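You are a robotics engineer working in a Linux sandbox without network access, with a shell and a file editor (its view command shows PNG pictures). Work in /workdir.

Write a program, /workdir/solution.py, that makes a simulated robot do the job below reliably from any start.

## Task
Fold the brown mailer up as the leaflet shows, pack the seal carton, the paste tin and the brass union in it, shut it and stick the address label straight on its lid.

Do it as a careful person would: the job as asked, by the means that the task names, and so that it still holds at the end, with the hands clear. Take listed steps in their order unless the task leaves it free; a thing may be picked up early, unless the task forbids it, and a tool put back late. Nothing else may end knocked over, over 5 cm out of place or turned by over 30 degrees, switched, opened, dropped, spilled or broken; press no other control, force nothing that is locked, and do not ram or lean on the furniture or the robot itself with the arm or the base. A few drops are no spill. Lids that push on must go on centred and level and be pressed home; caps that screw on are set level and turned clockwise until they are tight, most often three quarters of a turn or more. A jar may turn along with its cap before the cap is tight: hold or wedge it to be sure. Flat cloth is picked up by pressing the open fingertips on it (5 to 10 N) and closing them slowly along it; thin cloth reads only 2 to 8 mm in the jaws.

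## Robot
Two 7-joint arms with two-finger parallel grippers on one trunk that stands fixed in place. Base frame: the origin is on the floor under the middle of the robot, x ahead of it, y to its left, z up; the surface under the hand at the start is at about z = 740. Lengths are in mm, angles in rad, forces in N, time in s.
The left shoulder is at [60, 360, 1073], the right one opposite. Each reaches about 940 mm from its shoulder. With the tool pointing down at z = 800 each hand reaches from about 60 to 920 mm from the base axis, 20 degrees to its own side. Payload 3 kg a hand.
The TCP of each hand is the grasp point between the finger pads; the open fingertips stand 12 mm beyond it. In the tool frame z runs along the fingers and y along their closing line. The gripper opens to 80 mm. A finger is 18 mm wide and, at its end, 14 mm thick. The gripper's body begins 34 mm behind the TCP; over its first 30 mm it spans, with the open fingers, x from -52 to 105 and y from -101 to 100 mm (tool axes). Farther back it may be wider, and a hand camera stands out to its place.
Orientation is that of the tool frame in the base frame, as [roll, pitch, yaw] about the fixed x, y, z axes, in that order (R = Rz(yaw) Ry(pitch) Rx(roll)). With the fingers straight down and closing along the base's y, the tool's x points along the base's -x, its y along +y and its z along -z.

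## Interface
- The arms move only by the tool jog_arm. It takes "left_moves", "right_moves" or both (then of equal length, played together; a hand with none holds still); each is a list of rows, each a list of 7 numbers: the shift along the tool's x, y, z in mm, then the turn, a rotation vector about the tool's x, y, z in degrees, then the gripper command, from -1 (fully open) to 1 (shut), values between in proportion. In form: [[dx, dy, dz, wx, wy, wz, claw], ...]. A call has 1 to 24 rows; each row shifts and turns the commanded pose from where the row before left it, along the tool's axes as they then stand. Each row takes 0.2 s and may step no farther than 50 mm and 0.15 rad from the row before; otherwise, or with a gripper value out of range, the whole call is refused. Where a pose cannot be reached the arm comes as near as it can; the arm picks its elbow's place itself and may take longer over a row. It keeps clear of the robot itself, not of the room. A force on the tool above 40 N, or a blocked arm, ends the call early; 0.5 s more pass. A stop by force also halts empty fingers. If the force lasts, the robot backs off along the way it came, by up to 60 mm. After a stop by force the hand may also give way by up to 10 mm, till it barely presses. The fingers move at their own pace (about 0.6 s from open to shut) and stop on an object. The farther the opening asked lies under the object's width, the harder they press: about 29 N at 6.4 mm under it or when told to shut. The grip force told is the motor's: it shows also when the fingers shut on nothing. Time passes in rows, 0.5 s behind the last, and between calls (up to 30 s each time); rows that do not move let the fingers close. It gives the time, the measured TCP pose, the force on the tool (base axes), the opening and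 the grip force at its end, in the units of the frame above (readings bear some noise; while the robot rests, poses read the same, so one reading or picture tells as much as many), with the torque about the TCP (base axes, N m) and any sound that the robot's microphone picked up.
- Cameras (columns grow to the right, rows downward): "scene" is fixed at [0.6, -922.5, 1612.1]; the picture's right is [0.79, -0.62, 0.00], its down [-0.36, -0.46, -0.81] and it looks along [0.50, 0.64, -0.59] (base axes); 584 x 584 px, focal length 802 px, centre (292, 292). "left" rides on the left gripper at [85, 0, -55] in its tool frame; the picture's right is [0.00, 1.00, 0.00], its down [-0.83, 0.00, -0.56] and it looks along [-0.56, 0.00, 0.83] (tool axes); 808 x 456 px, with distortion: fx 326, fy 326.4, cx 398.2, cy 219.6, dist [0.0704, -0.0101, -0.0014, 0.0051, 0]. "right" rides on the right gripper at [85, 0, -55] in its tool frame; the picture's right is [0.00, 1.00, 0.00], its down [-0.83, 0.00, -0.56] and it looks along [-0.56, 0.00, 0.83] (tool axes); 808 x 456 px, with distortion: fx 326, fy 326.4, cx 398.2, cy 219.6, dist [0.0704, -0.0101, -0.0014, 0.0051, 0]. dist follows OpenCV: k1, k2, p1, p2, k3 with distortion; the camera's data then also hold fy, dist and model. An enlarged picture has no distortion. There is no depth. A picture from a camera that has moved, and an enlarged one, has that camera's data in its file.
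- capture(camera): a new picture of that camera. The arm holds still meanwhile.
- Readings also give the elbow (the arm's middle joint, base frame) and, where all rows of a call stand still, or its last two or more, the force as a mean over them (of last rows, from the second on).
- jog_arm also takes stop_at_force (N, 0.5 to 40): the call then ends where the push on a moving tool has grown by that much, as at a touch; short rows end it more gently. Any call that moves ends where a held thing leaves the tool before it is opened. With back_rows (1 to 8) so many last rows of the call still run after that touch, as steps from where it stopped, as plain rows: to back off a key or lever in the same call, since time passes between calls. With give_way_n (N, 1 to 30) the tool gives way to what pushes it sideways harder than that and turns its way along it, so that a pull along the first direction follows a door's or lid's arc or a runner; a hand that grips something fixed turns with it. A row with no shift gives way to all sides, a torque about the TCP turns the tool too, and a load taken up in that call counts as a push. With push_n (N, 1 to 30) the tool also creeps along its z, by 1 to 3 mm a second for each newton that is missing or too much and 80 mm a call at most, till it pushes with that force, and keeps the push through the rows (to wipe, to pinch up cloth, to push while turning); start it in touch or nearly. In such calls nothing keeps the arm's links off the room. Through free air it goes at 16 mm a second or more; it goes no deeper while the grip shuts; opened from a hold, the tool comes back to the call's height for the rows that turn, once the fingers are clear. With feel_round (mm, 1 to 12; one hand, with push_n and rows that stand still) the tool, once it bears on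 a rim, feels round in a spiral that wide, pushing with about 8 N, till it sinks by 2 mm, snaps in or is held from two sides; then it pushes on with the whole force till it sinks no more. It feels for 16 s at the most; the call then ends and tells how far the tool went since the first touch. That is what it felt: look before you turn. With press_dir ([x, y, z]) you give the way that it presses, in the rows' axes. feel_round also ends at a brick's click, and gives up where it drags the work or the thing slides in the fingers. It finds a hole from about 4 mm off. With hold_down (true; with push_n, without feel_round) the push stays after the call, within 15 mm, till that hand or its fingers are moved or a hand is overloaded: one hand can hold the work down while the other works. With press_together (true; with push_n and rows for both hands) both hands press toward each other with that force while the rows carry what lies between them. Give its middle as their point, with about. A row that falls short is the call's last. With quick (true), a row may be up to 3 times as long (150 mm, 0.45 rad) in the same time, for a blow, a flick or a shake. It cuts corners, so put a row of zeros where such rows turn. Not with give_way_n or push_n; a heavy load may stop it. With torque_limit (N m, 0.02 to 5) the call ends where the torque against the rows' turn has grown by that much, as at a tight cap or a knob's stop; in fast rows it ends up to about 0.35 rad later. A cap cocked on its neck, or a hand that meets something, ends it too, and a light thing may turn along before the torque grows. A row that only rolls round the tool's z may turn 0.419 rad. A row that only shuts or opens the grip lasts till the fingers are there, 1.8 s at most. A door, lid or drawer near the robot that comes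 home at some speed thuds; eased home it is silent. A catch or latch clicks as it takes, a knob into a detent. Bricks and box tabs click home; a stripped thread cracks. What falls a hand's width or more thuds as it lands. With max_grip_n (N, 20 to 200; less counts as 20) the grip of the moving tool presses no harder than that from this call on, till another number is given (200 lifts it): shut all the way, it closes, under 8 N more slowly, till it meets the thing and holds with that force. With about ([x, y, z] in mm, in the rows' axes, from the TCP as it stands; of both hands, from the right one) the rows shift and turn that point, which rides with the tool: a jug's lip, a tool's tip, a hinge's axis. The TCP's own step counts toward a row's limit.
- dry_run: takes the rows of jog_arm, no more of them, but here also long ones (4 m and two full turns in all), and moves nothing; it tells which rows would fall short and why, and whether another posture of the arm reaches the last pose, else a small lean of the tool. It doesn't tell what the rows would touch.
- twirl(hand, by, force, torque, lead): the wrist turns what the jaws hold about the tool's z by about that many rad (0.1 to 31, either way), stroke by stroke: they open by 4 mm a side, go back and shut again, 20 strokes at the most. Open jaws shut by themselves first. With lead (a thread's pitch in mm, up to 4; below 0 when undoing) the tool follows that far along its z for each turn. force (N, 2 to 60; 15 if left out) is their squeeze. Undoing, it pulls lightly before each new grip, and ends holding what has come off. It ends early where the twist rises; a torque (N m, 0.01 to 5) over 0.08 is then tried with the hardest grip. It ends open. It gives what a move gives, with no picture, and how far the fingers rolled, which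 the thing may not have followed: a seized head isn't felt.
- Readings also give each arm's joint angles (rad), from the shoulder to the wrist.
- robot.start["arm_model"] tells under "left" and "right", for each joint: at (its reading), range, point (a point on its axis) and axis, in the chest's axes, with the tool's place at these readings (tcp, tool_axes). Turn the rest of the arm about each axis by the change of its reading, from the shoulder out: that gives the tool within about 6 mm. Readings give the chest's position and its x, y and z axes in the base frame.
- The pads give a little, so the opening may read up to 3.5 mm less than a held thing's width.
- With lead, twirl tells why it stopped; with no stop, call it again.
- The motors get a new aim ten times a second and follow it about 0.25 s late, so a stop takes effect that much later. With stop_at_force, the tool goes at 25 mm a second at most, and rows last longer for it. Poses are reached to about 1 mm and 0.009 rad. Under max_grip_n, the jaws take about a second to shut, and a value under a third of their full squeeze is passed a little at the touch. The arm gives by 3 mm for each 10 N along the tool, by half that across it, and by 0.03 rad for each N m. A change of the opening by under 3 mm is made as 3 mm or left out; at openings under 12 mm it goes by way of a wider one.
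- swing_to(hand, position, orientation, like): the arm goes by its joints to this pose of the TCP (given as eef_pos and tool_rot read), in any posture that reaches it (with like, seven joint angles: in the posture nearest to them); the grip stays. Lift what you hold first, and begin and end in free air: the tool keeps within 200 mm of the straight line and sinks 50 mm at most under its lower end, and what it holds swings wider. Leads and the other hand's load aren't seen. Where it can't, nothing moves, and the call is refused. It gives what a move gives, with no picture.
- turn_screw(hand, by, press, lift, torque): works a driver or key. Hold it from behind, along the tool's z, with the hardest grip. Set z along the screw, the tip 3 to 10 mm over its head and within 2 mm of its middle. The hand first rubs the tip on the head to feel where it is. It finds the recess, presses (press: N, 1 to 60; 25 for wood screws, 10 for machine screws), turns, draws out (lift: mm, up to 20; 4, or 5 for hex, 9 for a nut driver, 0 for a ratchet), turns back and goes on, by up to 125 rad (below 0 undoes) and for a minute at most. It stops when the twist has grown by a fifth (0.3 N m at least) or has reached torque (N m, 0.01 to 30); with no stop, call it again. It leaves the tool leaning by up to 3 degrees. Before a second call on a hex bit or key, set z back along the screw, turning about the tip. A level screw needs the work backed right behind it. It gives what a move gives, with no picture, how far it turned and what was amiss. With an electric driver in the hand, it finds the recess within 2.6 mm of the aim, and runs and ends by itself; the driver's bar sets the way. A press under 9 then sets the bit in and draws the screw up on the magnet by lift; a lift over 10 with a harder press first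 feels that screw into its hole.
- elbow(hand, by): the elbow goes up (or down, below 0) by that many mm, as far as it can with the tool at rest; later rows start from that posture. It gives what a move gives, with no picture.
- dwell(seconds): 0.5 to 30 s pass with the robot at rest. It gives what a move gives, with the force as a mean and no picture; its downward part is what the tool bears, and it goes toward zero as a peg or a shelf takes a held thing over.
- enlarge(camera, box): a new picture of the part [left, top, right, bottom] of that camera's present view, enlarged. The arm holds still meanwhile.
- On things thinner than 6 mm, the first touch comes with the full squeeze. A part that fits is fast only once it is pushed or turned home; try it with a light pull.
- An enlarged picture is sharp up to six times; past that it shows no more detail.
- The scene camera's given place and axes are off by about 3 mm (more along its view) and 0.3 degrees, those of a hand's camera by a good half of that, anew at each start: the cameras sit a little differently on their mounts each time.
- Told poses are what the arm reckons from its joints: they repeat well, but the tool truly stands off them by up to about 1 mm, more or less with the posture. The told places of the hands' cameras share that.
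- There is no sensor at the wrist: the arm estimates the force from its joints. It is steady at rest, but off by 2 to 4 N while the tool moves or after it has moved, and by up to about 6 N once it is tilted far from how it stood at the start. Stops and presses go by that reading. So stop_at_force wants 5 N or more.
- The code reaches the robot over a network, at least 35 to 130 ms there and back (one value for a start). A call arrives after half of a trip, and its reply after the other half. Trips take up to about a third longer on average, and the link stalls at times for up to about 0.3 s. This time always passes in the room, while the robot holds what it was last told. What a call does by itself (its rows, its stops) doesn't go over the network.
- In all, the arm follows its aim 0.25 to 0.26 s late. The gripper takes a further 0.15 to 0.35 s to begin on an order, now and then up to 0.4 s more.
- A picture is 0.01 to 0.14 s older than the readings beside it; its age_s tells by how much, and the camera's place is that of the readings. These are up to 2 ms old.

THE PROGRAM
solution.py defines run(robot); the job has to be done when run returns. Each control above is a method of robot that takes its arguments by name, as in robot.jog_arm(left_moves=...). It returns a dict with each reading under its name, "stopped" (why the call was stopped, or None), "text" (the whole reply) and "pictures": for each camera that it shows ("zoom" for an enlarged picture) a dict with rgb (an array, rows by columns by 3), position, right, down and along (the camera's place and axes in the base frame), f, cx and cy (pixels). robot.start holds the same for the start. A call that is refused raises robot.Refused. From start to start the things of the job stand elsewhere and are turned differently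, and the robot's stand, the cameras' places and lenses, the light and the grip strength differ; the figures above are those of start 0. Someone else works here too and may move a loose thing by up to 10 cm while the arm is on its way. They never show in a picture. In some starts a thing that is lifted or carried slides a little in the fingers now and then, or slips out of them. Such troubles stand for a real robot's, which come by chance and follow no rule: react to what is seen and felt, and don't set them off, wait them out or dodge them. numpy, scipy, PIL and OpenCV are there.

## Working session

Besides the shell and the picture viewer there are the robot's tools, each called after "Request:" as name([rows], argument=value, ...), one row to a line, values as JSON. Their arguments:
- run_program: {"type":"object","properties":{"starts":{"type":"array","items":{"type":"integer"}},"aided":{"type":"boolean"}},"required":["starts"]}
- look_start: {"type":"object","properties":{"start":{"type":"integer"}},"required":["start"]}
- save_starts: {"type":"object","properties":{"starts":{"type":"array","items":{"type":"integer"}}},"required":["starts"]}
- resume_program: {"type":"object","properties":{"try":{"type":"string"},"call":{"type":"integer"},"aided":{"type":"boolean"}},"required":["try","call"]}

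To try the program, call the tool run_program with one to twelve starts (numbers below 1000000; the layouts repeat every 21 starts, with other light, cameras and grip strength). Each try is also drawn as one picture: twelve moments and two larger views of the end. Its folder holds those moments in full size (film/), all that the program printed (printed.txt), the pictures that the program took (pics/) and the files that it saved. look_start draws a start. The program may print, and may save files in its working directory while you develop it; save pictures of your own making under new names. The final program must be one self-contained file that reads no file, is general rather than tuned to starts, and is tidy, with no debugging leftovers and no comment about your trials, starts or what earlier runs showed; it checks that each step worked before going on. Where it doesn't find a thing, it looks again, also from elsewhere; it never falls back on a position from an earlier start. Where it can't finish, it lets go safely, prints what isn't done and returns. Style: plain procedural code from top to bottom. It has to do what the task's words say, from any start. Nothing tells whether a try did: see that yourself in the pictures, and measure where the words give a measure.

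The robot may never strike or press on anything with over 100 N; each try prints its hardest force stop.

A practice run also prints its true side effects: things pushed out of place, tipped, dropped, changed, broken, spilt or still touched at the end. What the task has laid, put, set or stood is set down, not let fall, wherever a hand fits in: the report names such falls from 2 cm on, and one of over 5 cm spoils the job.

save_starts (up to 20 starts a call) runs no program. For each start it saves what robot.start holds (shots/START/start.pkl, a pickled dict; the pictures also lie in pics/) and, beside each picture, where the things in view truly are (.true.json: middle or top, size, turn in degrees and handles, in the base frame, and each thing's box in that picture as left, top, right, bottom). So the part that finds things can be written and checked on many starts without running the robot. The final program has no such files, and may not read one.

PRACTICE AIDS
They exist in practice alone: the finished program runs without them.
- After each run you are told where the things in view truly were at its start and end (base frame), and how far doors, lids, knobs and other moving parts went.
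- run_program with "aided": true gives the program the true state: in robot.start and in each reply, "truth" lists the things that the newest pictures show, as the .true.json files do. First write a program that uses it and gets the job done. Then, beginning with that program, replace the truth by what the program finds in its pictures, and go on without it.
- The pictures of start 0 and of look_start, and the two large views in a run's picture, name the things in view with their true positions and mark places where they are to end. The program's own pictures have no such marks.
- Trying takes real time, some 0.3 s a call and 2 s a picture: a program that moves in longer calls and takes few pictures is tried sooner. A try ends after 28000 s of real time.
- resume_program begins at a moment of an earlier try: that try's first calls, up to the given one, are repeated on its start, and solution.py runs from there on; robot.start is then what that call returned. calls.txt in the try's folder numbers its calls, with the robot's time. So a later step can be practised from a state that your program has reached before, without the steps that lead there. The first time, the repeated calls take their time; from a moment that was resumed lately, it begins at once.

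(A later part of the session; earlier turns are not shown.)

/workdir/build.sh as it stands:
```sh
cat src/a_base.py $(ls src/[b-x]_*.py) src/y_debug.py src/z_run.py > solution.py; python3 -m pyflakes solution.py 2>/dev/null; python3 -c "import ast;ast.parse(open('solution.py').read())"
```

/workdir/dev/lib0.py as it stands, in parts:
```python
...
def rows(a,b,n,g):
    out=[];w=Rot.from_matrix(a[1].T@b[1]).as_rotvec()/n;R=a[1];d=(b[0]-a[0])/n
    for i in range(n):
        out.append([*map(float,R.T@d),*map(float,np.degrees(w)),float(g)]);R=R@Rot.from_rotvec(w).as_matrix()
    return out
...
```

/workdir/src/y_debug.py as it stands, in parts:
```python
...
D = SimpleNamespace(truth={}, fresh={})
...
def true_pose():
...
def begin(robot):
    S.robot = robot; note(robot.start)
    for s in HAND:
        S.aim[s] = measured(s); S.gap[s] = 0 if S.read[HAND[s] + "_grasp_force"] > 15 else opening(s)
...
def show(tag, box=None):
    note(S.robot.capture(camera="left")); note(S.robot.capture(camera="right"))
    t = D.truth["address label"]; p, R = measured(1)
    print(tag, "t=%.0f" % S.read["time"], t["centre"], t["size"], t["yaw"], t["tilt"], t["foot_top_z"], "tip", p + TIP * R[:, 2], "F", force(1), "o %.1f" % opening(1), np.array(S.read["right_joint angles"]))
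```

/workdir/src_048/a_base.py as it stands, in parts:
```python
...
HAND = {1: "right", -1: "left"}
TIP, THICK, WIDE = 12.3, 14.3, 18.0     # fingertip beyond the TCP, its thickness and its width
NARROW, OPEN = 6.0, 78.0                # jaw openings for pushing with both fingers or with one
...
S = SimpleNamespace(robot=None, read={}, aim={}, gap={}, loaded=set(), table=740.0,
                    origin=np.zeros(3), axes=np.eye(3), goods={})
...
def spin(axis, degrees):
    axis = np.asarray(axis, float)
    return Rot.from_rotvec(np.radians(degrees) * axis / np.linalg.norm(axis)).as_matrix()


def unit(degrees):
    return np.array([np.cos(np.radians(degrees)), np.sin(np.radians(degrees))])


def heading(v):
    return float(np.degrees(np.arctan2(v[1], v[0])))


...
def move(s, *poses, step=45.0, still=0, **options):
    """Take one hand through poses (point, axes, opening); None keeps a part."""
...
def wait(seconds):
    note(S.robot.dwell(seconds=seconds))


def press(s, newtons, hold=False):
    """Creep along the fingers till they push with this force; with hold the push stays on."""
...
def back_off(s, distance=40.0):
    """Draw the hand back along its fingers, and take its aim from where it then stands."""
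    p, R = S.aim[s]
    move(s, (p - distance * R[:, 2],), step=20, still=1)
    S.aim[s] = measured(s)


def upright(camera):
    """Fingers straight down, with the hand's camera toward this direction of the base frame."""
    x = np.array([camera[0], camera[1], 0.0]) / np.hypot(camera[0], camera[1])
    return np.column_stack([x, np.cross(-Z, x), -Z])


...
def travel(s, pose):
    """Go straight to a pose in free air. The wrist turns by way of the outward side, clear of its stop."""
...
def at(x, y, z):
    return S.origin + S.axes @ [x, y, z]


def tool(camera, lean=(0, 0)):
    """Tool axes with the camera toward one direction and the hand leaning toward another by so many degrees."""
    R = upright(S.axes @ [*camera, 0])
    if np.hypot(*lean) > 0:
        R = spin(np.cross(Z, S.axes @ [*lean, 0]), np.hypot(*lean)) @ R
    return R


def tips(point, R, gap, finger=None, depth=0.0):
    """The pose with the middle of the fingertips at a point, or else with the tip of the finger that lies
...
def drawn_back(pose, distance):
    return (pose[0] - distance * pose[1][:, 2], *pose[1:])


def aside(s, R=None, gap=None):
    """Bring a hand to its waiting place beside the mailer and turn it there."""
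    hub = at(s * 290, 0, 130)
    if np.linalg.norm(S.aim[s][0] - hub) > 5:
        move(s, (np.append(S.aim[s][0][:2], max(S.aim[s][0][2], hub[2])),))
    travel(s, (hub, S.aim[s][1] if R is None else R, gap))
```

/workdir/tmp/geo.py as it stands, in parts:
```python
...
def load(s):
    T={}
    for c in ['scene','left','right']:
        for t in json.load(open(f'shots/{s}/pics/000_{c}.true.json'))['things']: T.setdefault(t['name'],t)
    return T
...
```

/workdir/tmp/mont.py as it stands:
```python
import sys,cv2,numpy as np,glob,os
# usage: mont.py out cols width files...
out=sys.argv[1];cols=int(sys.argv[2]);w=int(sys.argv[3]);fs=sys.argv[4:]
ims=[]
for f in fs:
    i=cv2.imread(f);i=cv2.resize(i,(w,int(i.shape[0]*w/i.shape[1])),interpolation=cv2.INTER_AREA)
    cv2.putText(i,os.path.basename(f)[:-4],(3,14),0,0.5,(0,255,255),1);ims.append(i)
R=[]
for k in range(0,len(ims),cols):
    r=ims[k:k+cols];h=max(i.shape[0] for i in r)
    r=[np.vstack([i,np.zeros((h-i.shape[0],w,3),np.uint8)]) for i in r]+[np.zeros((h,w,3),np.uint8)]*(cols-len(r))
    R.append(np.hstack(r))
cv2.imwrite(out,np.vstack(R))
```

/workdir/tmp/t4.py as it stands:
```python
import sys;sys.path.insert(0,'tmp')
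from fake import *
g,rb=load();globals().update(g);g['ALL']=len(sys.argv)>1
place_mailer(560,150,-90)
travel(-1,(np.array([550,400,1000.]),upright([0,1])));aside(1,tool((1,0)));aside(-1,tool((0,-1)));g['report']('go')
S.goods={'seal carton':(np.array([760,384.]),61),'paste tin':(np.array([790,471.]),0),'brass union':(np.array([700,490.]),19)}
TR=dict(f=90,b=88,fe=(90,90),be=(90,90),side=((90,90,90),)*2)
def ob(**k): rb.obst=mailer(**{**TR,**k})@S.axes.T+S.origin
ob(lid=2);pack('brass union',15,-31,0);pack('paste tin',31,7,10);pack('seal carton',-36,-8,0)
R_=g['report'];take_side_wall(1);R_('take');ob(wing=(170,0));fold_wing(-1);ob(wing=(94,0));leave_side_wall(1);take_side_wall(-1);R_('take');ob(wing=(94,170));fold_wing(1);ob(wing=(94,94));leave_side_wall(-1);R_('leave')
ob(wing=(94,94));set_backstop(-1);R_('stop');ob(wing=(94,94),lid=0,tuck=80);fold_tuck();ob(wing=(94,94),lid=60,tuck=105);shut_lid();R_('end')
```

View /workdir/tmp/a.png

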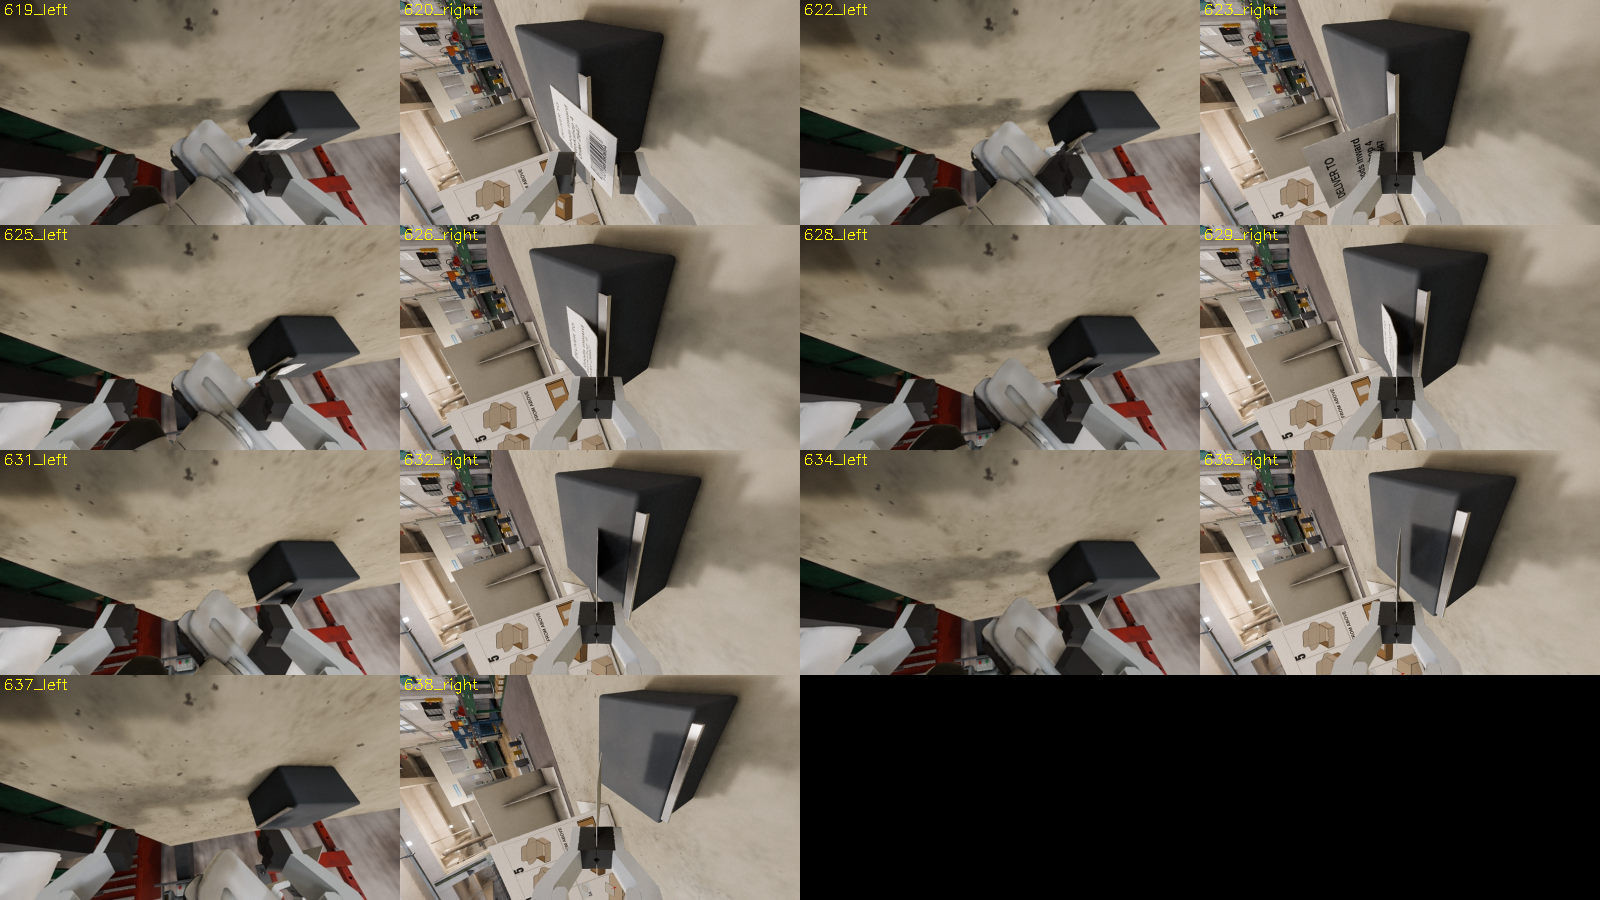

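```bash
cd /workdir && cat > src/f_label.py <<'E'


# ---------------------------------------------------------------- the label

LABEL = (54.0, 74.0)
SLANT = 38.0                            # how far the fingers point down while they hold the label
LID_TOP, LID_MIDDLE = 60.0, 3.5


def label_hold(point, along, gap):
    """The right hand's pose with its fingertips at a point, pointing along a heading and closing from above."""
    ahead = np.append(unit(along), 0)
    R = spin(np.cross(ahead, Z), 90 - SLANT) @ upright(unit(along - 90))
    return point - TIP * R[:, 2], R, gap


def peel_label(centre, along):
    ahead = np.append(unit(along), 0)
    bite = centre - 21 * ahead + 6 * Z
    travel(1, label_hold(bite - 50 * ahead + 70 * Z, along, 34))
    move(1, label_hold(bite - 35 * ahead, along, 34))
    move(1, label_hold(bite, along, 34), step=10)
    move(1, (None, None, 0), still=5)
    show("grip")
    move(1, *[label_hold(bite + 11 * k * Z + 0.6 * k * k * ahead, along, 0) for k in (1, 2, 3, 4)], step=3)
    move(1, (S.aim[1][0] + 30 * Z,), step=8)
    show("free")


def stick_label():
    def held(y, z, gap=0):
        return label_hold(at(0, LID_MIDDLE + LABEL[1] / 2 + y, LID_TOP + z), heading(S.axes[:, 1]), gap)

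    move(1, held(-44, 90), step=25)
    move(1, held(-44, 46), step=10)
    show("over")
    move(1, held(-44, 39), step=2)
    show("touch")
    move(1, held(-49, 32), held(-54, 22), held(-57, 13), step=2)
    show("low")
    wait(2)
    move(1, held(-57, 13, 8), still=3)
    show("open")
    move(1, held(-66, 17), held(-75, 17, 12), step=2)
    show("back")
    move(1, held(-100, 25, 12), step=6)
    show("off")
E
sed -i 's/held(-66, 17), /held(-66, 17, 10), /' src/f_label.py
cat > src/z_run.py <<'E'
def run(robot):
    begin(robot); true_pose()
    f = D.truth["address label"]; c = np.array(f["centre"])
    aside(1); aside(-1, tool((-1, 0)), 78)
    travel(-1, (at(-150, 10, 75), tool((-1, 0), (-40, 0)), 78))
    peel_label(c, f["yaw"] + 90); stick_label()
E
sh build.sh
```

```text
(no output)
```

Request:
resume_program(try="048_start5", call=549, aided=true)

```text
start 5: the program ran to its end; ended at 787 s after 37 calls; force stops 0; side effects: spk seals was dropped, not set down; seal carton was let fall 10 cm into its place; picture: runs/052_start5/film.png
truly, at the start (base frame, mm): brown mailer middle [568.0, 37.0, 741.0], turned -88.0 degrees; seal carton middle [861.0, 227.0, 748.0], turned 61.0 degrees; brown mailer inside top [572.0, 37.0, 743.0], turned -88.0 degrees; paste tin middle [662.0, 410.0, 748.0], turned -124.0 degrees; brass union middle [528.0, 280.0, 748.0], turned 19.0 degrees; address label middle [795.0, -230.0, 815.0], turned -116.0 degrees; brown mailer right inner wall middle [574.0, -150.0, 741.0], turned to 0.0 degrees (shut 90.0, open 0.0); brown mailer right wall top middle [573.0, -118.0, 741.0], turned to 0.0 degrees (shut 90.0, open 0.0); brown mailer right back ear middle [653.0, -74.0, 741.0], turned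 to 0.0 degrees (shut 90.0, open 0.0); brown mailer right outer wall middle [572.0, -86.0, 741.0], turned to -0.0 degrees (shut 90.0, open 0.0); brown mailer left inner wall middle [561.0, 223.0, 741.0], turned to 0.0 degrees (shut 90.0, open 0.0); brown mailer left wall top middle [563.0, 192.0, 741.0], turned to 0.0 degrees (shut 90.0, open 0.0); brown mailer right lid wing middle [735.0, -61.0, 741.0], turned to 0.0 degrees (shut 90.0, open 0.0); brown mailer left front ear middle [483.0, 147.0, 741.0], turned to -0.0 degrees (shut 90.0, open 0.0); label feeder middle [836.0, -250.0, 777.0], turned -116.0 degrees; brown mailer left outer wall middle [564.0, 159.0, 741.0], turned to -0.0 degrees (shut 90.0, open 0.0)
truly, at the end (base frame, mm): brown mailer middle [532.0, 155.0, 741.0], turned -93.0 degrees; address label middle [537.0, 153.0, 800.0], turned -93.0 degrees; brown mailer lid middle [533.0, 154.0, 797.0], turned to 91.5 degrees (shut 90.0, open 0.0); brown mailer front wall middle [478.0, 157.0, 770.0], turned to 89.4 degrees (shut 90.0, open 0.0); brown mailer tuck flap middle [481.0, 157.0, 770.0], turned to 88.1 degrees (shut 90.0, open 0.0); brown mailer left wall top middle [536.0, 245.0, 800.0], turned to 86.8 degrees (shut 90.0, open 0.0); brown mailer left outer wall middle [536.0, 248.0, 771.0], turned to 89.5 degrees (shut 90.0, open 0.0); brown mailer left inner wall middle [536.0, 241.0, 771.0], turned to 92.4 degrees (shut 90.0, open 0.0); brown mailer right wall top middle [528.0, 64.0, 800.0], turned to 87.3 degrees (shut 90.0, open 0.0); brown mailer right lid wing middle [529.0, 76.0, 776.0], turned to 98.2 degrees (shut 90.0, open 0.0); brown mailer back wall middle [585.0, 152.0, 771.0], turned to 91.0 degrees (shut 90.0, open 0.0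); brown mailer right inner wall middle [528.0, 68.0, 771.0], turned to 92.0 degrees (shut 90.0, open 0.0)
truly, parts that move: brown mailer right inner wall turns from 90 (shut) to 0 (open) degrees: 0 at the start, 0 to 92 on the way, 92 at the end; brown mailer right wall top turns from 90 (shut) to 0 (open) degrees: 0 at the start, 0 to 87.3 on the way, 87.3 at the end; brown mailer right back ear turns from 90 (shut) to 0 (open) degrees: 0 at the start, 0 to 0 on the way, 0 at the end; brown mailer right outer wall turns from 90 (shut) to 0 (open) degrees: -0 at the start, -0 to 89.5 on the way, 89.5 at the end; brown mailer left inner wall turns from 90 (shut) to 0 (open) degrees: 0 at the start, 0 to 92.4 on the way, 92.4 at the end; brown mailer left wall top turns from 90 (shut) to 0 (open) degrees: 0 at the start, 0 to 86.8 on the way, 86.8 at the end; brown mailer right lid wing turns from 90 (shut) to 0 (open) degrees: 0 at the start, 0 to 98.2 on the way, 98.2 at the end; brown mailer left front ear turns from 90 (shut) to 0 (open) degrees: -0 at the start, -0 to 89.5 on the way, 89.5 at the end
pose [558.8 153. ] -92.4
grip t=760 [797.0, -231.0, 823.0] [54.0, 74.0, 0.0] -116.0 2 [815.0, 832.0] tip [ 777.2 -218.6  822.4] F [-3.1  4.   1. ] o 0.5 [ 1.   1.1 -1.   1.8 -0.6 -0.1  0.2]
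free t=766 [800.0, -233.0, 881.0] [54.0, 74.0, 0.0] -116.0 41 [857.0, 905.0] tip [ 786.2 -222.9  895.9] F [ 0.   4.7 -0.6] o 0.5 [ 1.   0.9 -1.   1.9 -0.7  0.   0.1]
over t=772 [572.0, 151.0, 831.0] [54.0, 74.0, 0.0] -92.0 42 [806.0, 855.0] tip [555.5 154.3 846.3] F [0.6 1.9 0.6] o 0.5 [ 1.7  1.  -0.9  1.9 -0.6  0.2  0.3]
touch t=774 [573.0, 151.0, 824.0] [54.0, 74.0, 0.0] -92.0 40 [801.0, 848.0] tip [555.3 153.8 839.1] F [1.7 3.2 1.4] o 0.5 [ 1.7  1.  -0.9  1.9 -0.6  0.2  0.3]
low t=778 [566.0, 151.0, 812.0] [54.0, 74.0, 0.0] -92.0 13 [801.0, 823.0] tip [543.  154.6 813.3] F [0.3 3.  0.3] o 0.5 [ 1.7  1.  -0.9  1.9 -0.6  0.2  0.3]
open t=782 [564.0, 151.0, 810.0] [54.0, 74.0, 0.0] -93.0 4 [801.0, 820.0] tip [543.1 154.6 813.5] F [0.3 3.4 0.3] o 8.7 [ 1.7  1.  -0.9  1.9 -0.6  0.2  0.3]
back t=785 [545.0, 152.0, 811.0] [54.0, 74.0, 0.0] -93.0 11 [801.0, 822.0] tip [525.3 155.6 816.9] F [1.5 0.9 0.4] o 11.7 [ 1.7  1.  -0.9  1.9 -0.6  0.2  0.3]
off t=787 [537.0, 153.0, 800.0] [54.0, 74.0, 0.0] -93.0 5 [797.0, 802.0] tip [499.7 156.  824.8] F [2.8 3.2 0.8] o 11.7 [ 1.8  1.  -0.9  2.  -0.6  0.2  0.4]
```

```bash
cd /workdir && python3 tmp/mont.py tmp/a.png 4 400 $(ls runs/052_start5/pics/*.png | tail -12)
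```

```text
(no output)
```

View /workdir/tmp/a.png

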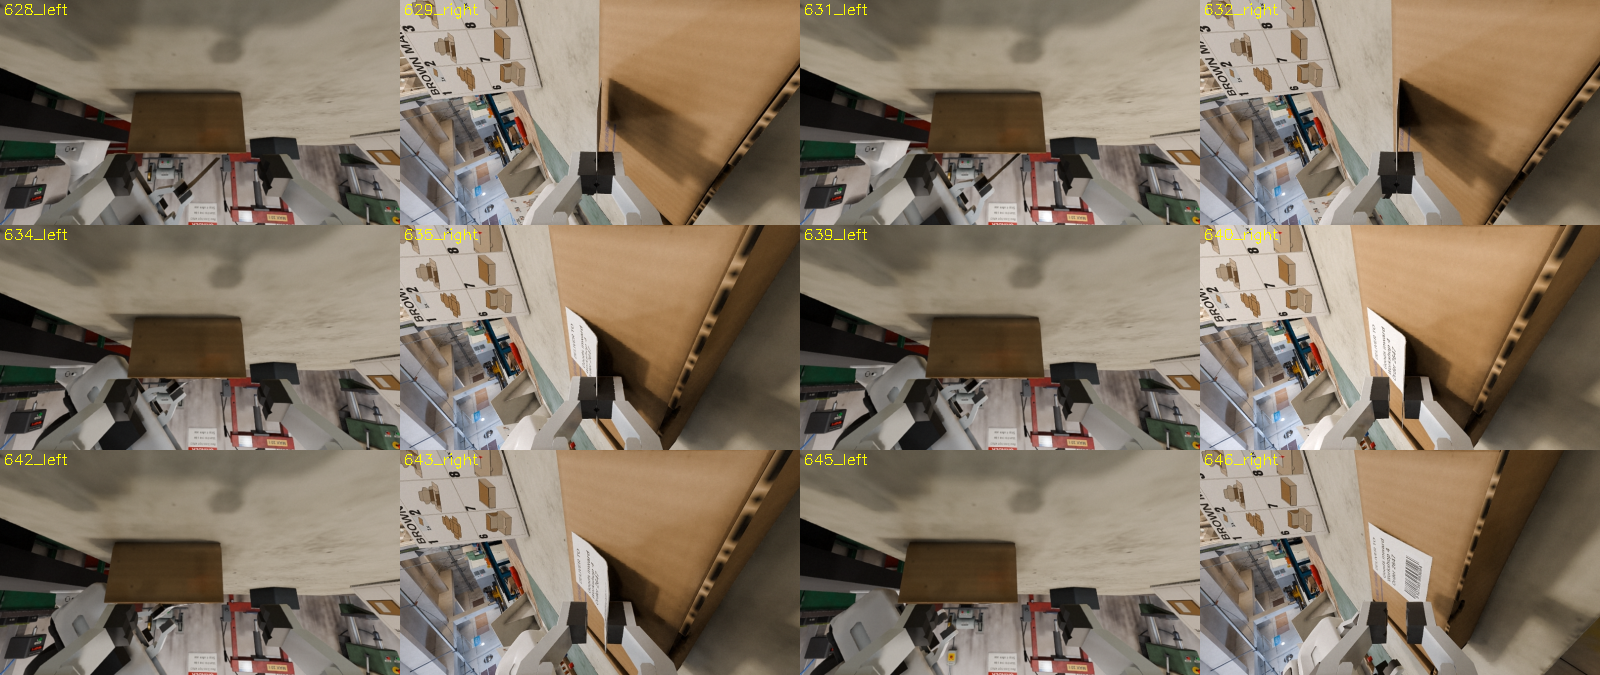

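```bash
cd /workdir && python3 - <<'E'
s=open('src/f_label.py').read()
i=s.index('def stick_label')
s=s[:i].replace("LID_TOP, LID_MIDDLE = 60.0, 3.5","LID_TOP = 60.0")+'''def stick_label():
    """Lay the label down from its far end, pin it there with the left hand and draw the right one out."""
    def held(y, z, gap=0):
        return label_hold(at(0, LABEL[1] / 2 + y, LID_TOP + z), heading(S.axes[:, 1]), gap)

    pin = tips((-8, 26, LID_TOP + 12), tool((-1, 0), (-35, 12)), 70, (0, -1), THICK / 2)
    aside(-1, pin[1], 70)
    move(1, held(-44, 90), step=25)
    move(1, held(-44, 46), step=10)
    move(1, held(-44, 39), held(-49, 32), held(-54, 22), held(-57, 13), step=2)
    show("low")
    move(-1, drawn_back(pin, 70), drawn_back(pin, 15))
    move(-1, (pin[0] - 9 * Z,), step=3)
    move(-1, (pin[0] - 12 * Z,), step=1)
    show("pinned")
    move(1, held(-57, 13, 8), still=3)
    move(1, held(-66, 15, 10), held(-85, 15, 12), step=2)
    show("back")
    move(1, held(-110, 35, 12), step=10)
    move(-1, (pin[0] + 10 * Z,), step=5)
    back_off(-1, 70)
    aside(-1)
    show("off")


def smooth_label():
    def over(y, gap, z=10):
        return tips((0, y, LID_TOP + z), tool((0, -1)), gap)

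    travel(1, over(28, NARROW, 60))
    for gap, row in ((NARROW, (28, 10, -9, -27)), (26, (-27, -9, 10, 28))):
        for y in row:
            move(1, over(y, gap), step=15)
            move(1, over(y, gap, 3), step=4)
            press(1, 8)
            back_off(1, 10)
    show("smooth")
    aside(1)
'''
open('src/f_label.py','w').write(s)
open('tmp/t4.py','a').write("""g['show']=R_;ob(wing=(94,94),lid=90,tuck=90);aside(1);aside(-1)
for c,y in (((795,-230),-26),((566,-360),0),((620,-101),30),((809,-439),-20),((570,-200),36)):
    peel_label(np.array([*c,815.]),y);stick_label();smooth_label()
""")
E
python3 tmp/t4.py | tail -24
cat > src/z_run.py <<'E'
def run(robot):
    begin(robot); true_pose()
    f = D.truth["address label"]; c = np.array(f["centre"])
    aside(1); aside(-1)
    peel_label(c, f["yaw"] + 90); stick_label(); true_pose(); smooth_label(); true_pose()
E
sh build.sh
```

```text
go               {'link': 296, 'hlink': 299, 'low': 164, 'lim': 0.45, 'err': 0, 'q2': -0.3} ['q2']
tuck             {'link': 111, 'hlink': 59, 'hand': 53, 'low': 15, 'lim': 0.0, 'err': 74, 'obst': 8, 'q2': 0.74} ['lim', 'err']
tuck rest        {'link': 108, 'hlink': 58, 'hand': 55, 'low': 40, 'lim': 0.0, 'err': 53, 'obst': 13, 'q2': 0.47} ['lim', 'err']
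lid low          {'link': 53, 'hlink': 55, 'hand': 30, 'low': 112, 'lim': 1.03, 'err': 0, 'obst': -2, 'q2': 0.63} ['obst']
grip             {'link': 214, 'hlink': 194, 'hand': 169, 'low': 29, 'lim': 0.0, 'err': 29, 'obst': 102, 'q2': -0.07} ['lim', 'q2', 'err']
free             {'link': 573, 'hlink': 732, 'low': 32, 'lim': 0.0, 'err': 23, 'obst': 367, 'q2': 0.07} ['lim', 'q2', 'err']
low              {'link': 248, 'hlink': 247, 'hand': 223, 'low': 21, 'lim': 0.0, 'err': 10, 'obst': 28, 'q2': 0.07} ['lim', 'q2', 'err']
grip             {'link': 214, 'hlink': 194, 'hand': 169, 'low': 29, 'lim': 0.0, 'err': 98, 'obst': 102, 'q2': 0.25} ['lim', 'err']
free             {'link': 495, 'hlink': 497, 'low': 32, 'lim': 0.0, 'err': 74, 'obst': 156, 'q2': 0.48} ['lim', 'err']
low              {'link': 159, 'hlink': 155, 'hand': 223, 'low': 21, 'lim': 0.0, 'err': 80, 'obst': 28, 'q2': 0.4} ['lim', 'err']
back             {'link': 76, 'hlink': 53, 'hand': 13, 'low': 22, 'lim': 0.0, 'err': 67, 'obst': 29, 'q2': 1.08} ['lim', 'err']
off              {'link': 100, 'hlink': 74, 'hand': 30, 'low': 42, 'lim': 0.0, 'err': 68, 'obst': 16, 'q2': 0.4} ['lim', 'err']
smooth           {'link': 139, 'hlink': 177, 'hand': 167, 'low': 89, 'lim': 0.0, 'err': 233, 'obst': 42, 'q2': 1.0} ['lim', 'err']
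grip             {'link': 210, 'hlink': 194, 'hand': 169, 'low': 29, 'lim': 0.0, 'err': 300, 'obst': 90, 'q2': 0.58} ['lim', 'err']
free             {'link': 504, 'hlink': 653, 'low': 32, 'lim': 0.09, 'err': 0, 'obst': 298, 'q2': 0.75} ['lim']
grip             {'link': 214, 'hlink': 194, 'hand': 169, 'low': 29, 'lim': 0.0, 'err': 97, 'obst': 102, 'q2': 0.19} ['lim', 'err']
free             {'link': 605, 'hlink': 593, 'low': 32, 'lim': 0.0, 'err': 74, 'obst': 257, 'q2': 0.44} ['lim', 'err']
low              {'link': 159, 'hlink': 155, 'hand': 223, 'low': 21, 'lim': 0.0, 'err': 80, 'obst': 28, 'q2': 0.4} ['lim', 'err']
back             {'link': 76, 'hlink': 53, 'hand': 13, 'low': 22, 'lim': 0.0, 'err': 67, 'obst': 29, 'q2': 1.08} ['lim', 'err']
off              {'link': 100, 'hlink': 74, 'hand': 30, 'low': 42, 'lim': 0.0, 'err': 68, 'obst': 16, 'q2': 0.4} ['lim', 'err']
smooth           {'link': 139, 'hlink': 177, 'hand': 167, 'low': 89, 'lim': 0.0, 'err': 233, 'obst': 42, 'q2': 1.0} ['lim', 'err']
```

```bash
cd /workdir && cat tmp/geo.py | head -20; python3 - <<'E'
import sys;sys.path.insert(0,'tmp')
from geo import load
for s in range(21):
    T=load(s); f=T.get('address label') or {}
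    m=T['brown mailer']
    print(s,f.get('centre'),f.get('yaw',0)+90,'| mailer',m['centre'][:2],m['yaw'],'|',[ (T[n]['centre'][:2],T[n]['yaw']) if n in T else None for n in('seal carton','paste tin','brass union')], T.get('leaflet',{}).get('centre'))
E
```

```text
import json,numpy as np,pickle,cv2
from collections import defaultdict
D=defaultdict(list)
def load(s):
    T={}
    for c in ['scene','left','right']:
        for t in json.load(open(f'shots/{s}/pics/000_{c}.true.json'))['things']: T.setdefault(t['name'],t)
    return T
if __name__=='__main__':
  for s in range(21):
    T=load(s)
    m=T['brown mailer']; c=np.array(m['centre']); a=np.radians(m['yaw'])
    R=np.array([[np.cos(a),np.sin(a),0],[-np.sin(a),np.cos(a),0],[0,0,1]])
    for n,t in T.items():
        if 'pivot' in t:
            h=R@(np.array(t['handles'][0])-c) if 'handles' in t else np.zeros(3)
            D[n].append(np.r_[R@(np.array(t['centre'])-c),R@(np.array(t['pivot'])-c),R@np.array(t['axis']),h])
    f=T.get('label feeder'); l=T['address label']
    if f:
        a=np.radians(f['yaw']);R=np.array([[np.cos(a),np.sin(a),0],[-np.sin(a),np.cos(a),0],[0,0,1]])
0 [790.0, -362.0, 815.0] 9.0 | mailer [615.0, 38.0] 151.0 | [([514.0, 244.0], -179.0), ([788.0, 240.0], -9.0), ([579.0, 282.0], -79.0)] None
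1 [656.0, -317.0, 815.0] -13.0 | mailer [624.0, -5.0] 130.0 | [([830.0, 342.0], -101.0), ([818.0, 235.0], 87.0), ([522.0, 363.0], 30.0)] None
2 [634.0, -366.0, 815.0] 27.0 | mailer [644.0, -85.0] 10.0 | [([621.0, 336.0], 55.0), ([796.0, 202.0], 48.0), ([553.0, 252.0], 114.0)] None
3 [738.0, -307.0, 815.0] 6.0 | mailer [544.0, 76.0] -105.0 | [([654.0, 337.0], -101.0), ([854.0, 174.0], -145.0), ([805.0, 246.0], 155.0)] None
4 [741.0, -365.0, 815.0] 36.0 | mailer [558.0, -22.0] -59.0 | [([591.0, 224.0], -173.0), ([848.0, 158.0], 78.0), ([697.0, 221.0], 59.0)] None
5 [795.0, -230.0, 815.0] -26.0 | mailer [568.0, 37.0] -88.0 | [([861.0, 227.0], 61.0), ([662.0, 410.0], -124.0), ([528.0, 280.0], 19.0)] None
6 [741.0, -244.0, 815.0] 1.0 | mailer [571.0, 86.0] 153.0 | [([722.0, 277.0], 9.0), ([542.0, 326.0], -125.0), ([726.0, 365.0], -136.0)] None
7 [736.0, -248.0, 815.0] -16.0 | mailer [628.0, 177.0] -85.0 | [([867.0, 460.0], -19.0), ([779.0, 384.0], -100.0), ([673.0, 457.0], -19.0)] None
8 [595.0, -380.0, 815.0] 19.0 | mailer [638.0, -94.0] -121.0 | [([700.0, 271.0], 43.0), ([815.0, 213.0], -7.0), ([708.0, 135.0], -10.0)] None
9 [689.0, -318.0, 815.0] 34.0 | mailer [595.0, 60.0] 150.0 | [([759.0, 226.0], 19.0), ([865.0, 26.0], 10.0), ([829.0, 189.0], -86.0)] None
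10 [630.0, -331.0, 815.0] -19.0 | mailer [561.0, 15.0] -114.0 | [([654.0, 296.0], 70.0), ([814.0, 349.0], -37.0), ([809.0, 215.0], -70.0)] None
11 [760.0, -157.0, 815.0] 19.0 | mailer [538.0, 94.0] -86.0 | [([580.0, 430.0], -68.0), ([858.0, 345.0], 110.0), ([614.0, 277.0], -109.0)] None
12 [735.0, -439.0, 815.0] 22.0 | mailer [631.0, -132.0] 96.0 | [([495.0, 158.0], 77.0), ([661.0, 274.0], -25.0), ([754.0, 260.0], -170.0)] None
13 [566.0, -267.0, 815.0] 5.0 | mailer [652.0, 29.0] 91.0 | [([810.0, 275.0], -60.0), ([509.0, 318.0], 117.0), ([890.0, 224.0], -159.0)] None
14 [736.0, -372.0, 815.0] 19.0 | mailer [542.0, -2.0] -94.0 | [([866.0, 254.0], -20.0), ([820.0, 133.0], -14.0), ([622.0, 185.0], -97.0)] None
15 [592.0, -377.0, 815.0] 28.0 | mailer [652.0, -99.0] -1.0 | [([858.0, 158.0], 73.0), ([510.0, 237.0], 138.0), ([712.0, 218.0], 166.0)] None
16 [636.0, -330.0, 815.0] -24.0 | mailer [594.0, -58.0] 79.0 | [([735.0, 274.0], -177.0), ([915.0, 228.0], -104.0), ([623.0, 350.0], 54.0)] None
17 [809.0, -101.0, 815.0] 6.0 | mailer [591.0, 129.0] -108.0 | [([753.0, 340.0], 112.0), ([834.0, 309.0], -58.0), ([673.0, 473.0], 173.0)] None
18 [776.0, -385.0, 815.0] -14.0 | mailer [580.0, -98.0] -85.0 | [([827.0, 259.0], 171.0), ([876.0, 86.0], -126.0), ([797.0, 135.0], -3.0)] None
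19 [727.0, -305.0, 815.0] -2.0 | mailer [598.0, -63.0] -81.0 | [([650.0, 234.0], -175.0), ([785.0, 165.0], 140.0), ([723.0, 255.0], -55.0)] None
20 [604.0, -299.0, 815.0] 21.0 | mailer [628.0, 85.0] 152.0 | [([824.0, 215.0], 177.0), ([721.0, 334.0], -74.0), ([708.0, 478.0], 25.0)] None
```

```bash
cd /workdir && cp src/z_run.py tmp/z_label.py && cat > src/z_run.py <<'E'
def dry(s, poses):
    p, R = S.aim[s]; rows = []
    for q, Q, *_ in poses:
        rows.append([*map(float, R.T @ (q - p)), *map(float, Rot.from_matrix(R.T @ Q).as_rotvec(degrees=True)), 0.0]); p, R = q, Q
    return S.robot.dry_run(**{HAND[s] + "_moves": rows})
def run(robot):
    global SLANT
    begin(robot); true_pose(); aside(1, tool((1, 0))); aside(-1)
    for c, a in (((566, -267), 5), ((595, -380), 19), ((592, -377), 28), ((630, -331), -19), ((604, -299), 21), ((656, -317), -13), ((735,-439),22), ((790,-362),9), ((809,-101),6)):
        for SLANT in (38, 50):
            ahead = np.append(unit(a), 0); bite = np.array([*c, 821.]) - 21 * ahead
            r = dry(1, [label_hold(bite - 50 * ahead + 70 * Z, a, 0), label_hold(bite - 35 * ahead, a, 0), label_hold(bite, a, 0), label_hold(bite + 74 * Z, a, 0), label_hold(at(0, 0, 150), 0, 0), label_hold(at(0, -70, 75), 0, 0)])
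            print(c, a, SLANT, r["text"][:260].replace("\n", " | "))
E
sh build.sh
```

```text
(no output)
```

Request:
resume_program(try="048_start5", call=549, aided=true)

```text
start 5: the program ran to its end; ended at 749 s after 24 calls; force stops 0; side effects: spk seals was dropped, not set down; seal carton was let fall 10 cm into its place; picture: runs/053_start5/film.png
truly, at the start (base frame, mm): brown mailer middle [568.0, 37.0, 741.0], turned -88.0 degrees; seal carton middle [861.0, 227.0, 748.0], turned 61.0 degrees; brown mailer inside top [572.0, 37.0, 743.0], turned -88.0 degrees; paste tin middle [662.0, 410.0, 748.0], turned -124.0 degrees; brass union middle [528.0, 280.0, 748.0], turned 19.0 degrees; address label middle [795.0, -230.0, 815.0], turned -116.0 degrees; brown mailer right inner wall middle [574.0, -150.0, 741.0], turned to 0.0 degrees (shut 90.0, open 0.0); brown mailer right wall top middle [573.0, -118.0, 741.0], turned to 0.0 degrees (shut 90.0, open 0.0); brown mailer right back ear middle [653.0, -74.0, 741.0], turned to 0.0 degrees (shut 90.0, open 0.0); brown mailer right outer wall middle [572.0, -86.0, 741.0], turned to -0.0 degrees (shut 90.0, open 0.0); brown mailer left inner wall middle [561.0, 223.0, 741.0], turned to 0.0 degrees (shut 90.0, open 0.0); brown mailer left wall top middle [563.0, 192.0, 741.0], turned to 0.0 degrees (shut 90.0, open 0.0); brown mailer right lid wing middle [735.0, -61.0, 741.0], turned to 0.0 degrees (shut 90.0, open 0.0); brown mailer left front ear middle [483.0, 147.0, 741.0], turned to -0.0 degrees (shut 90.0, open 0.0); label feeder middle [836.0, -250.0, 777.0], turned -116.0 degrees; brown mailer left outer wall middle [564.0, 159.0, 741.0], turned to -0.0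 degrees (shut 90.0, open 0.0)
truly, at the end (base frame, mm): brown mailer middle [559.0, 153.0, 741.0], turned -92.0 degrees; address label middle [795.0, -230.0, 815.0], turned -116.0 degrees; brown mailer right wall top middle [555.0, 63.0, 800.0], turned to 87.3 degrees (shut 90.0, open 0.0); brown mailer left wall top middle [562.0, 243.0, 800.0], turned to 86.8 degrees (shut 90.0, open 0.0); brown mailer right outer wall middle [555.0, 59.0, 771.0], turned to 89.5 degrees (shut 90.0, open 0.0); brown mailer left outer wall middle [563.0, 246.0, 771.0], turned to 89.5 degrees (shut 90.0, open 0.0); brown mailer right front ear middle [525.0, 64.0, 769.0], turned to 89.5 degrees (shut 90.0, open 0.0); brown mailer right inner wall middle [555.0, 67.0, 771.0], turned to 92.0 degrees (shut 90.0, open 0.0); brown mailer left lid wing middle [563.0, 233.0, 776.0], turned to 94.8 degrees (shut 90.0, open 0.0); brown mailer right lid wing middle [557.0, 74.0, 776.0], turned to 98.2 degrees (shut 90.0, open 0.0); brown mailer lid middle [559.0, 153.0, 797.0], turned to 91.5 degrees (shut 90.0, open 0.0); brown mailer back wall middle [612.0, 151.0, 771.0], turned to 91.1 degrees (shut 90.0, open 0.0); brown mailer tuck flap middle [508.0, 155.0, 769.0], turned to 88.0 degrees (shut 90.0, open 0.0); brown mailer front wall middle [505.0, 155.0, 770.0], turned to 89.4 degrees (shut 90.0, open 0.0); label feeder middle [836.0, -250.0, 777.0], turned -116.0 degrees
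truly, parts that move: brown mailer right inner wall turns from 90 (shut) to 0 (open) degrees: 0 at the start, 0 to 92 on the way, 92 at the end; brown mailer right wall top turns from 90 (shut) to 0 (open) degrees: 0 at the start, 0 to 87.3 on the way, 87.3 at the end; brown mailer right back ear turns from 90 (shut) to 0 (open) degrees: 0 at the start, 0 to 0 on the way, 0 at the end; brown mailer right outer wall turns from 90 (shut) to 0 (open) degrees: -0 at the start, -0 to 89.5 on the way, 89.5 at the end; brown mailer left inner wall turns from 90 (shut) to 0 (open) degrees: 0 at the start, 0 to 92.4 on the way, 92.4 at the end; brown mailer left wall top turns from 90 (shut) to 0 (open) degrees: 0 at the start, 0 to 86.8 on the way, 86.8 at the end; brown mailer right lid wing turns from 90 (shut) to 0 (open) degrees: 0 at the start, 0 to 98.2 on the way, 98.2 at the end; brown mailer left front ear turns from 90 (shut) to 0 (open) degrees: -0 at the start, -0 to 89.5 on the way, 89.5 at the end
pose [558.8 153. ] -92.4
(566, -267) 5 38 every row is in reach
(566, -267) 5 50 every row is in reach
(595, -380) 19 38 every row is in reach
(595, -380) 19 50 every row is in reach
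(592, -377) 28 38 every row is in reach
(592, -377) 28 50 every row is in reach
(630, -331) -19 38 every row is in reach
(630, -331) -19 50 every row is in reach
(604, -299) 21 38 every row is in reach
(604, -299) 21 50 every row is in reach
(656, -317) -13 38 every row is in reach
(656, -317) -13 50 every row is in reach
(735, -439) 22 38 every row is in reach
(735, -439) 22 50 every row is in reach
(790, -362) 9 38 every row is in reach
(790, -362) 9 50 every row is in reach
(809, -101) 6 38 every row is in reach
(809, -101) 6 50 every row is in reach
```

```bash
cd /workdir && cp tmp/z_label.py src/z_run.py && sh build.sh
```

```text
(no output)
```

Request:
resume_program(try="048_start5", call=549, aided=true)

```text
start 5: the program ran to its end; ended at 842 s after 81 calls; force stops 0; side effects: spk seals was dropped, not set down; seal carton was let fall 10 cm into its place; picture: runs/054_start5/film.png
truly, at the start (base frame, mm): brown mailer middle [568.0, 37.0, 741.0], turned -88.0 degrees; seal carton middle [861.0, 227.0, 748.0], turned 61.0 degrees; brown mailer inside top [572.0, 37.0, 743.0], turned -88.0 degrees; paste tin middle [662.0, 410.0, 748.0], turned -124.0 degrees; brass union middle [528.0, 280.0, 748.0], turned 19.0 degrees; address label middle [795.0, -230.0, 815.0], turned -116.0 degrees; brown mailer right inner wall middle [574.0, -150.0, 741.0], turned to 0.0 degrees (shut 90.0, open 0.0); brown mailer right wall top middle [573.0, -118.0, 741.0], turned to 0.0 degrees (shut 90.0, open 0.0); brown mailer right back ear middle [653.0, -74.0, 741.0], turned to 0.0 degrees (shut 90.0, open 0.0); brown mailer right outer wall middle [572.0, -86.0, 741.0], turned to -0.0 degrees (shut 90.0, open 0.0); brown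 mailer left inner wall middle [561.0, 223.0, 741.0], turned to 0.0 degrees (shut 90.0, open 0.0); brown mailer left wall top middle [563.0, 192.0, 741.0], turned to 0.0 degrees (shut 90.0, open 0.0); brown mailer right lid wing middle [735.0, -61.0, 741.0], turned to 0.0 degrees (shut 90.0, open 0.0); brown mailer left front ear middle [483.0, 147.0, 741.0], turned to -0.0 degrees (shut 90.0, open 0.0); label feeder middle [836.0, -250.0, 777.0], turned -116.0 degrees; brown mailer left outer wall middle [564.0, 159.0, 741.0], turned to -0.0 degrees (shut 90.0, open 0.0)
truly, at the end (base frame, mm): brown mailer middle [560.0, 154.0, 741.0], turned -92.0 degrees; address label middle [563.0, 153.0, 799.0], turned -92.0 degrees; brown mailer left wall top middle [563.0, 245.0, 800.0], turned to 86.8 degrees (shut 90.0, open 0.0); brown mailer right wall top middle [556.0, 64.0, 800.0], turned to 87.3 degrees (shut 90.0, open 0.0); brown mailer left outer wall middle [563.0, 248.0, 771.0], turned to 89.5 degrees (shut 90.0, open 0.0); brown mailer right outer wall middle [556.0, 61.0, 771.0], turned to 89.5 degrees (shut 90.0, open 0.0); brown mailer right inner wall middle [556.0, 68.0, 771.0], turned to 92.0 degrees (shut 90.0, open 0.0); brown mailer right lid wing middle [557.0, 75.0, 776.0], turned to 98.2 degrees (shut 90.0, open 0.0); brown mailer lid middle [560.0, 154.0, 797.0], turned to 91.5 degrees (shut 90.0, open 0.0); brown mailer front wall middle [506.0, 157.0, 770.0], turned to 89.4 degrees (shut 90.0, open 0.0); brown mailer back wall middle [613.0, 152.0, 771.0], turned to 91.0 degrees (shut 90.0, open 0.0); label feeder middle [836.0, -250.0, 777.0], turned -116.0 degrees
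truly, parts that move: brown mailer right inner wall turns from 90 (shut) to 0 (open) degrees: 0 at the start, 0 to 92 on the way, 92 at the end; brown mailer right wall top turns from 90 (shut) to 0 (open) degrees: 0 at the start, 0 to 87.3 on the way, 87.3 at the end; brown mailer right back ear turns from 90 (shut) to 0 (open) degrees: 0 at the start, 0 to 0 on the way, 0 at the end; brown mailer right outer wall turns from 90 (shut) to 0 (open) degrees: -0 at the start, -0 to 89.5 on the way, 89.5 at the end; brown mailer left inner wall turns from 90 (shut) to 0 (open) degrees: 0 at the start, 0 to 92.4 on the way, 92.4 at the end; brown mailer left wall top turns from 90 (shut) to 0 (open) degrees: 0 at the start, 0 to 86.8 on the way, 86.8 at the end; brown mailer right lid wing turns from 90 (shut) to 0 (open) degrees: 0 at the start, 0 to 98.2 on the way, 98.2 at the end; brown mailer left front ear turns from 90 (shut) to 0 (open) degrees: -0 at the start, -0 to 89.5 on the way, 89.5 at the end
pose [558.8 153. ] -92.4
grip t=756 [799.0, -233.0, 823.0] [54.0, 74.0, 0.0] -116.0 0 [815.0, 831.0] tip [ 777.5 -219.1  822.7] F [0.4 3.8 1.7] o 0.5 [ 1.   1.1 -1.   1.8 -0.6 -0.   0.2]
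free t=761 [802.0, -234.0, 879.0] [54.0, 74.0, 0.0] -116.0 42 [855.0, 904.0] tip [ 786.4 -223.2  895.8] F [ 1.9  2.8 -0.4] o 0.5 [ 1.   0.9 -0.9  1.9 -0.7  0.   0.1]
low t=775 [564.0, 152.0, 811.0] [54.0, 74.0, 0.0] -92.0 10 [800.0, 821.0] tip [539.  154.9 813.3] F [2.1 2.7 1.6] o 0.5 [ 1.7  1.  -0.9  1.9 -0.6  0.2  0.3]
pinned t=781 [564.0, 151.0, 810.0] [54.0, 74.0, 0.0] -92.0 15 [799.0, 821.0] tip [539.3 154.5 813.8] F [1.6 2.5 1. ] o 0.5 [ 1.7  1.  -0.9  1.9 -0.6  0.2  0.3]
back t=786 [561.0, 151.0, 800.0] [54.0, 74.0, 0.0] -92.0 2 [799.0, 801.0] tip [511.2 155.5 815.4] F [1.9 3.2 2.3] o 11.7 [ 1.8  1.  -0.9  1.9 -0.6  0.2  0.4]
off t=794 [561.0, 151.0, 799.0] [54.0, 74.0, 0.0] -92.0 3 [797.0, 801.0] tip [486.  156.7 834.9] F [0.  2.7 2.1] o 11.7 [ 1.9  0.9 -1.   2.  -0.7  0.2  0.4]
pose [557.8 152.9] -92.4
smooth t=838 [563.0, 153.0, 799.0] [54.0, 74.0, 0.0] -92.0 3 [797.0, 801.0] tip [586.3 152.1 806.9] F [-0.5 -0.7 -1.5] o 25.5 [ 1.   0.9 -0.3  1.4  0.3  0.9  0.7]
pose [559.6 154.4] -92.3
```

```bash
cd /workdir
rm -rf src_048; cp -r src src_054; python3 tmp/mont.py tmp/a.png 6 300 $(for s in $(seq 0 23); do cp shots/$s/pics/000_right.png tmp/r$s.png; echo tmp/r$s.png; done); python3 tmp/mont.py tmp/b.png 6 300 $(for s in $(seq 0 23); do cp shots/$s/pics/000_scene.png tmp/r$s.png; echo tmp/r$s.png; done); rm tmp/r[0-9]*.png; cat tmp/rect.py
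```

```text
import sys,json,cv2,numpy as np
sys.path.insert(0,'dev')
from lib0 import *
def loadp(f):
    P={k:(np.array(v) if isinstance(v,list) else v) for k,v in json.load(open(f[:-4]+'.json')).items()};P['rgb']=cv2.imread(f)[:,:,::-1];return P
def rect(P,c,M,box,s,z=743):
    xs=np.arange(box[0],box[2],1/s);ys=np.arange(box[3],box[1],-1/s)
    X,Y=np.meshgrid(xs,ys);W=np.c_[X.ravel(),Y.ravel(),0*X.ravel()]@M.T+[c[0],c[1],z]
    u=proj(P,W).astype(np.float32)-0.5
    return cv2.remap(np.ascontiguousarray(P['rgb']),u[:,0].reshape(X.shape),u[:,1].reshape(X.shape),cv2.INTER_CUBIC)
if __name__=='__main__':
    c=np.array([544,76,740.]);M=Rz(-105.4)
    out=[]
    for f,box in(('009',(0,-120,230,280)),('011',(0,-120,230,280))):
        P=loadp(f'runs/004_start3/pics/{f}_right.png')
        im=rect(P,c,M,box,3)[:,:,::-1].copy()
        for x in range(0,230,50):
            for y in range(-100,280,50):
                cv2.drawMarker(im,(int((x-box[0])*3),int((box[3]-y)*3)),(255,0,0),0,8)
        out.append(im)
    cv2.imwrite('tmp/a.png',np.hstack(out))
```

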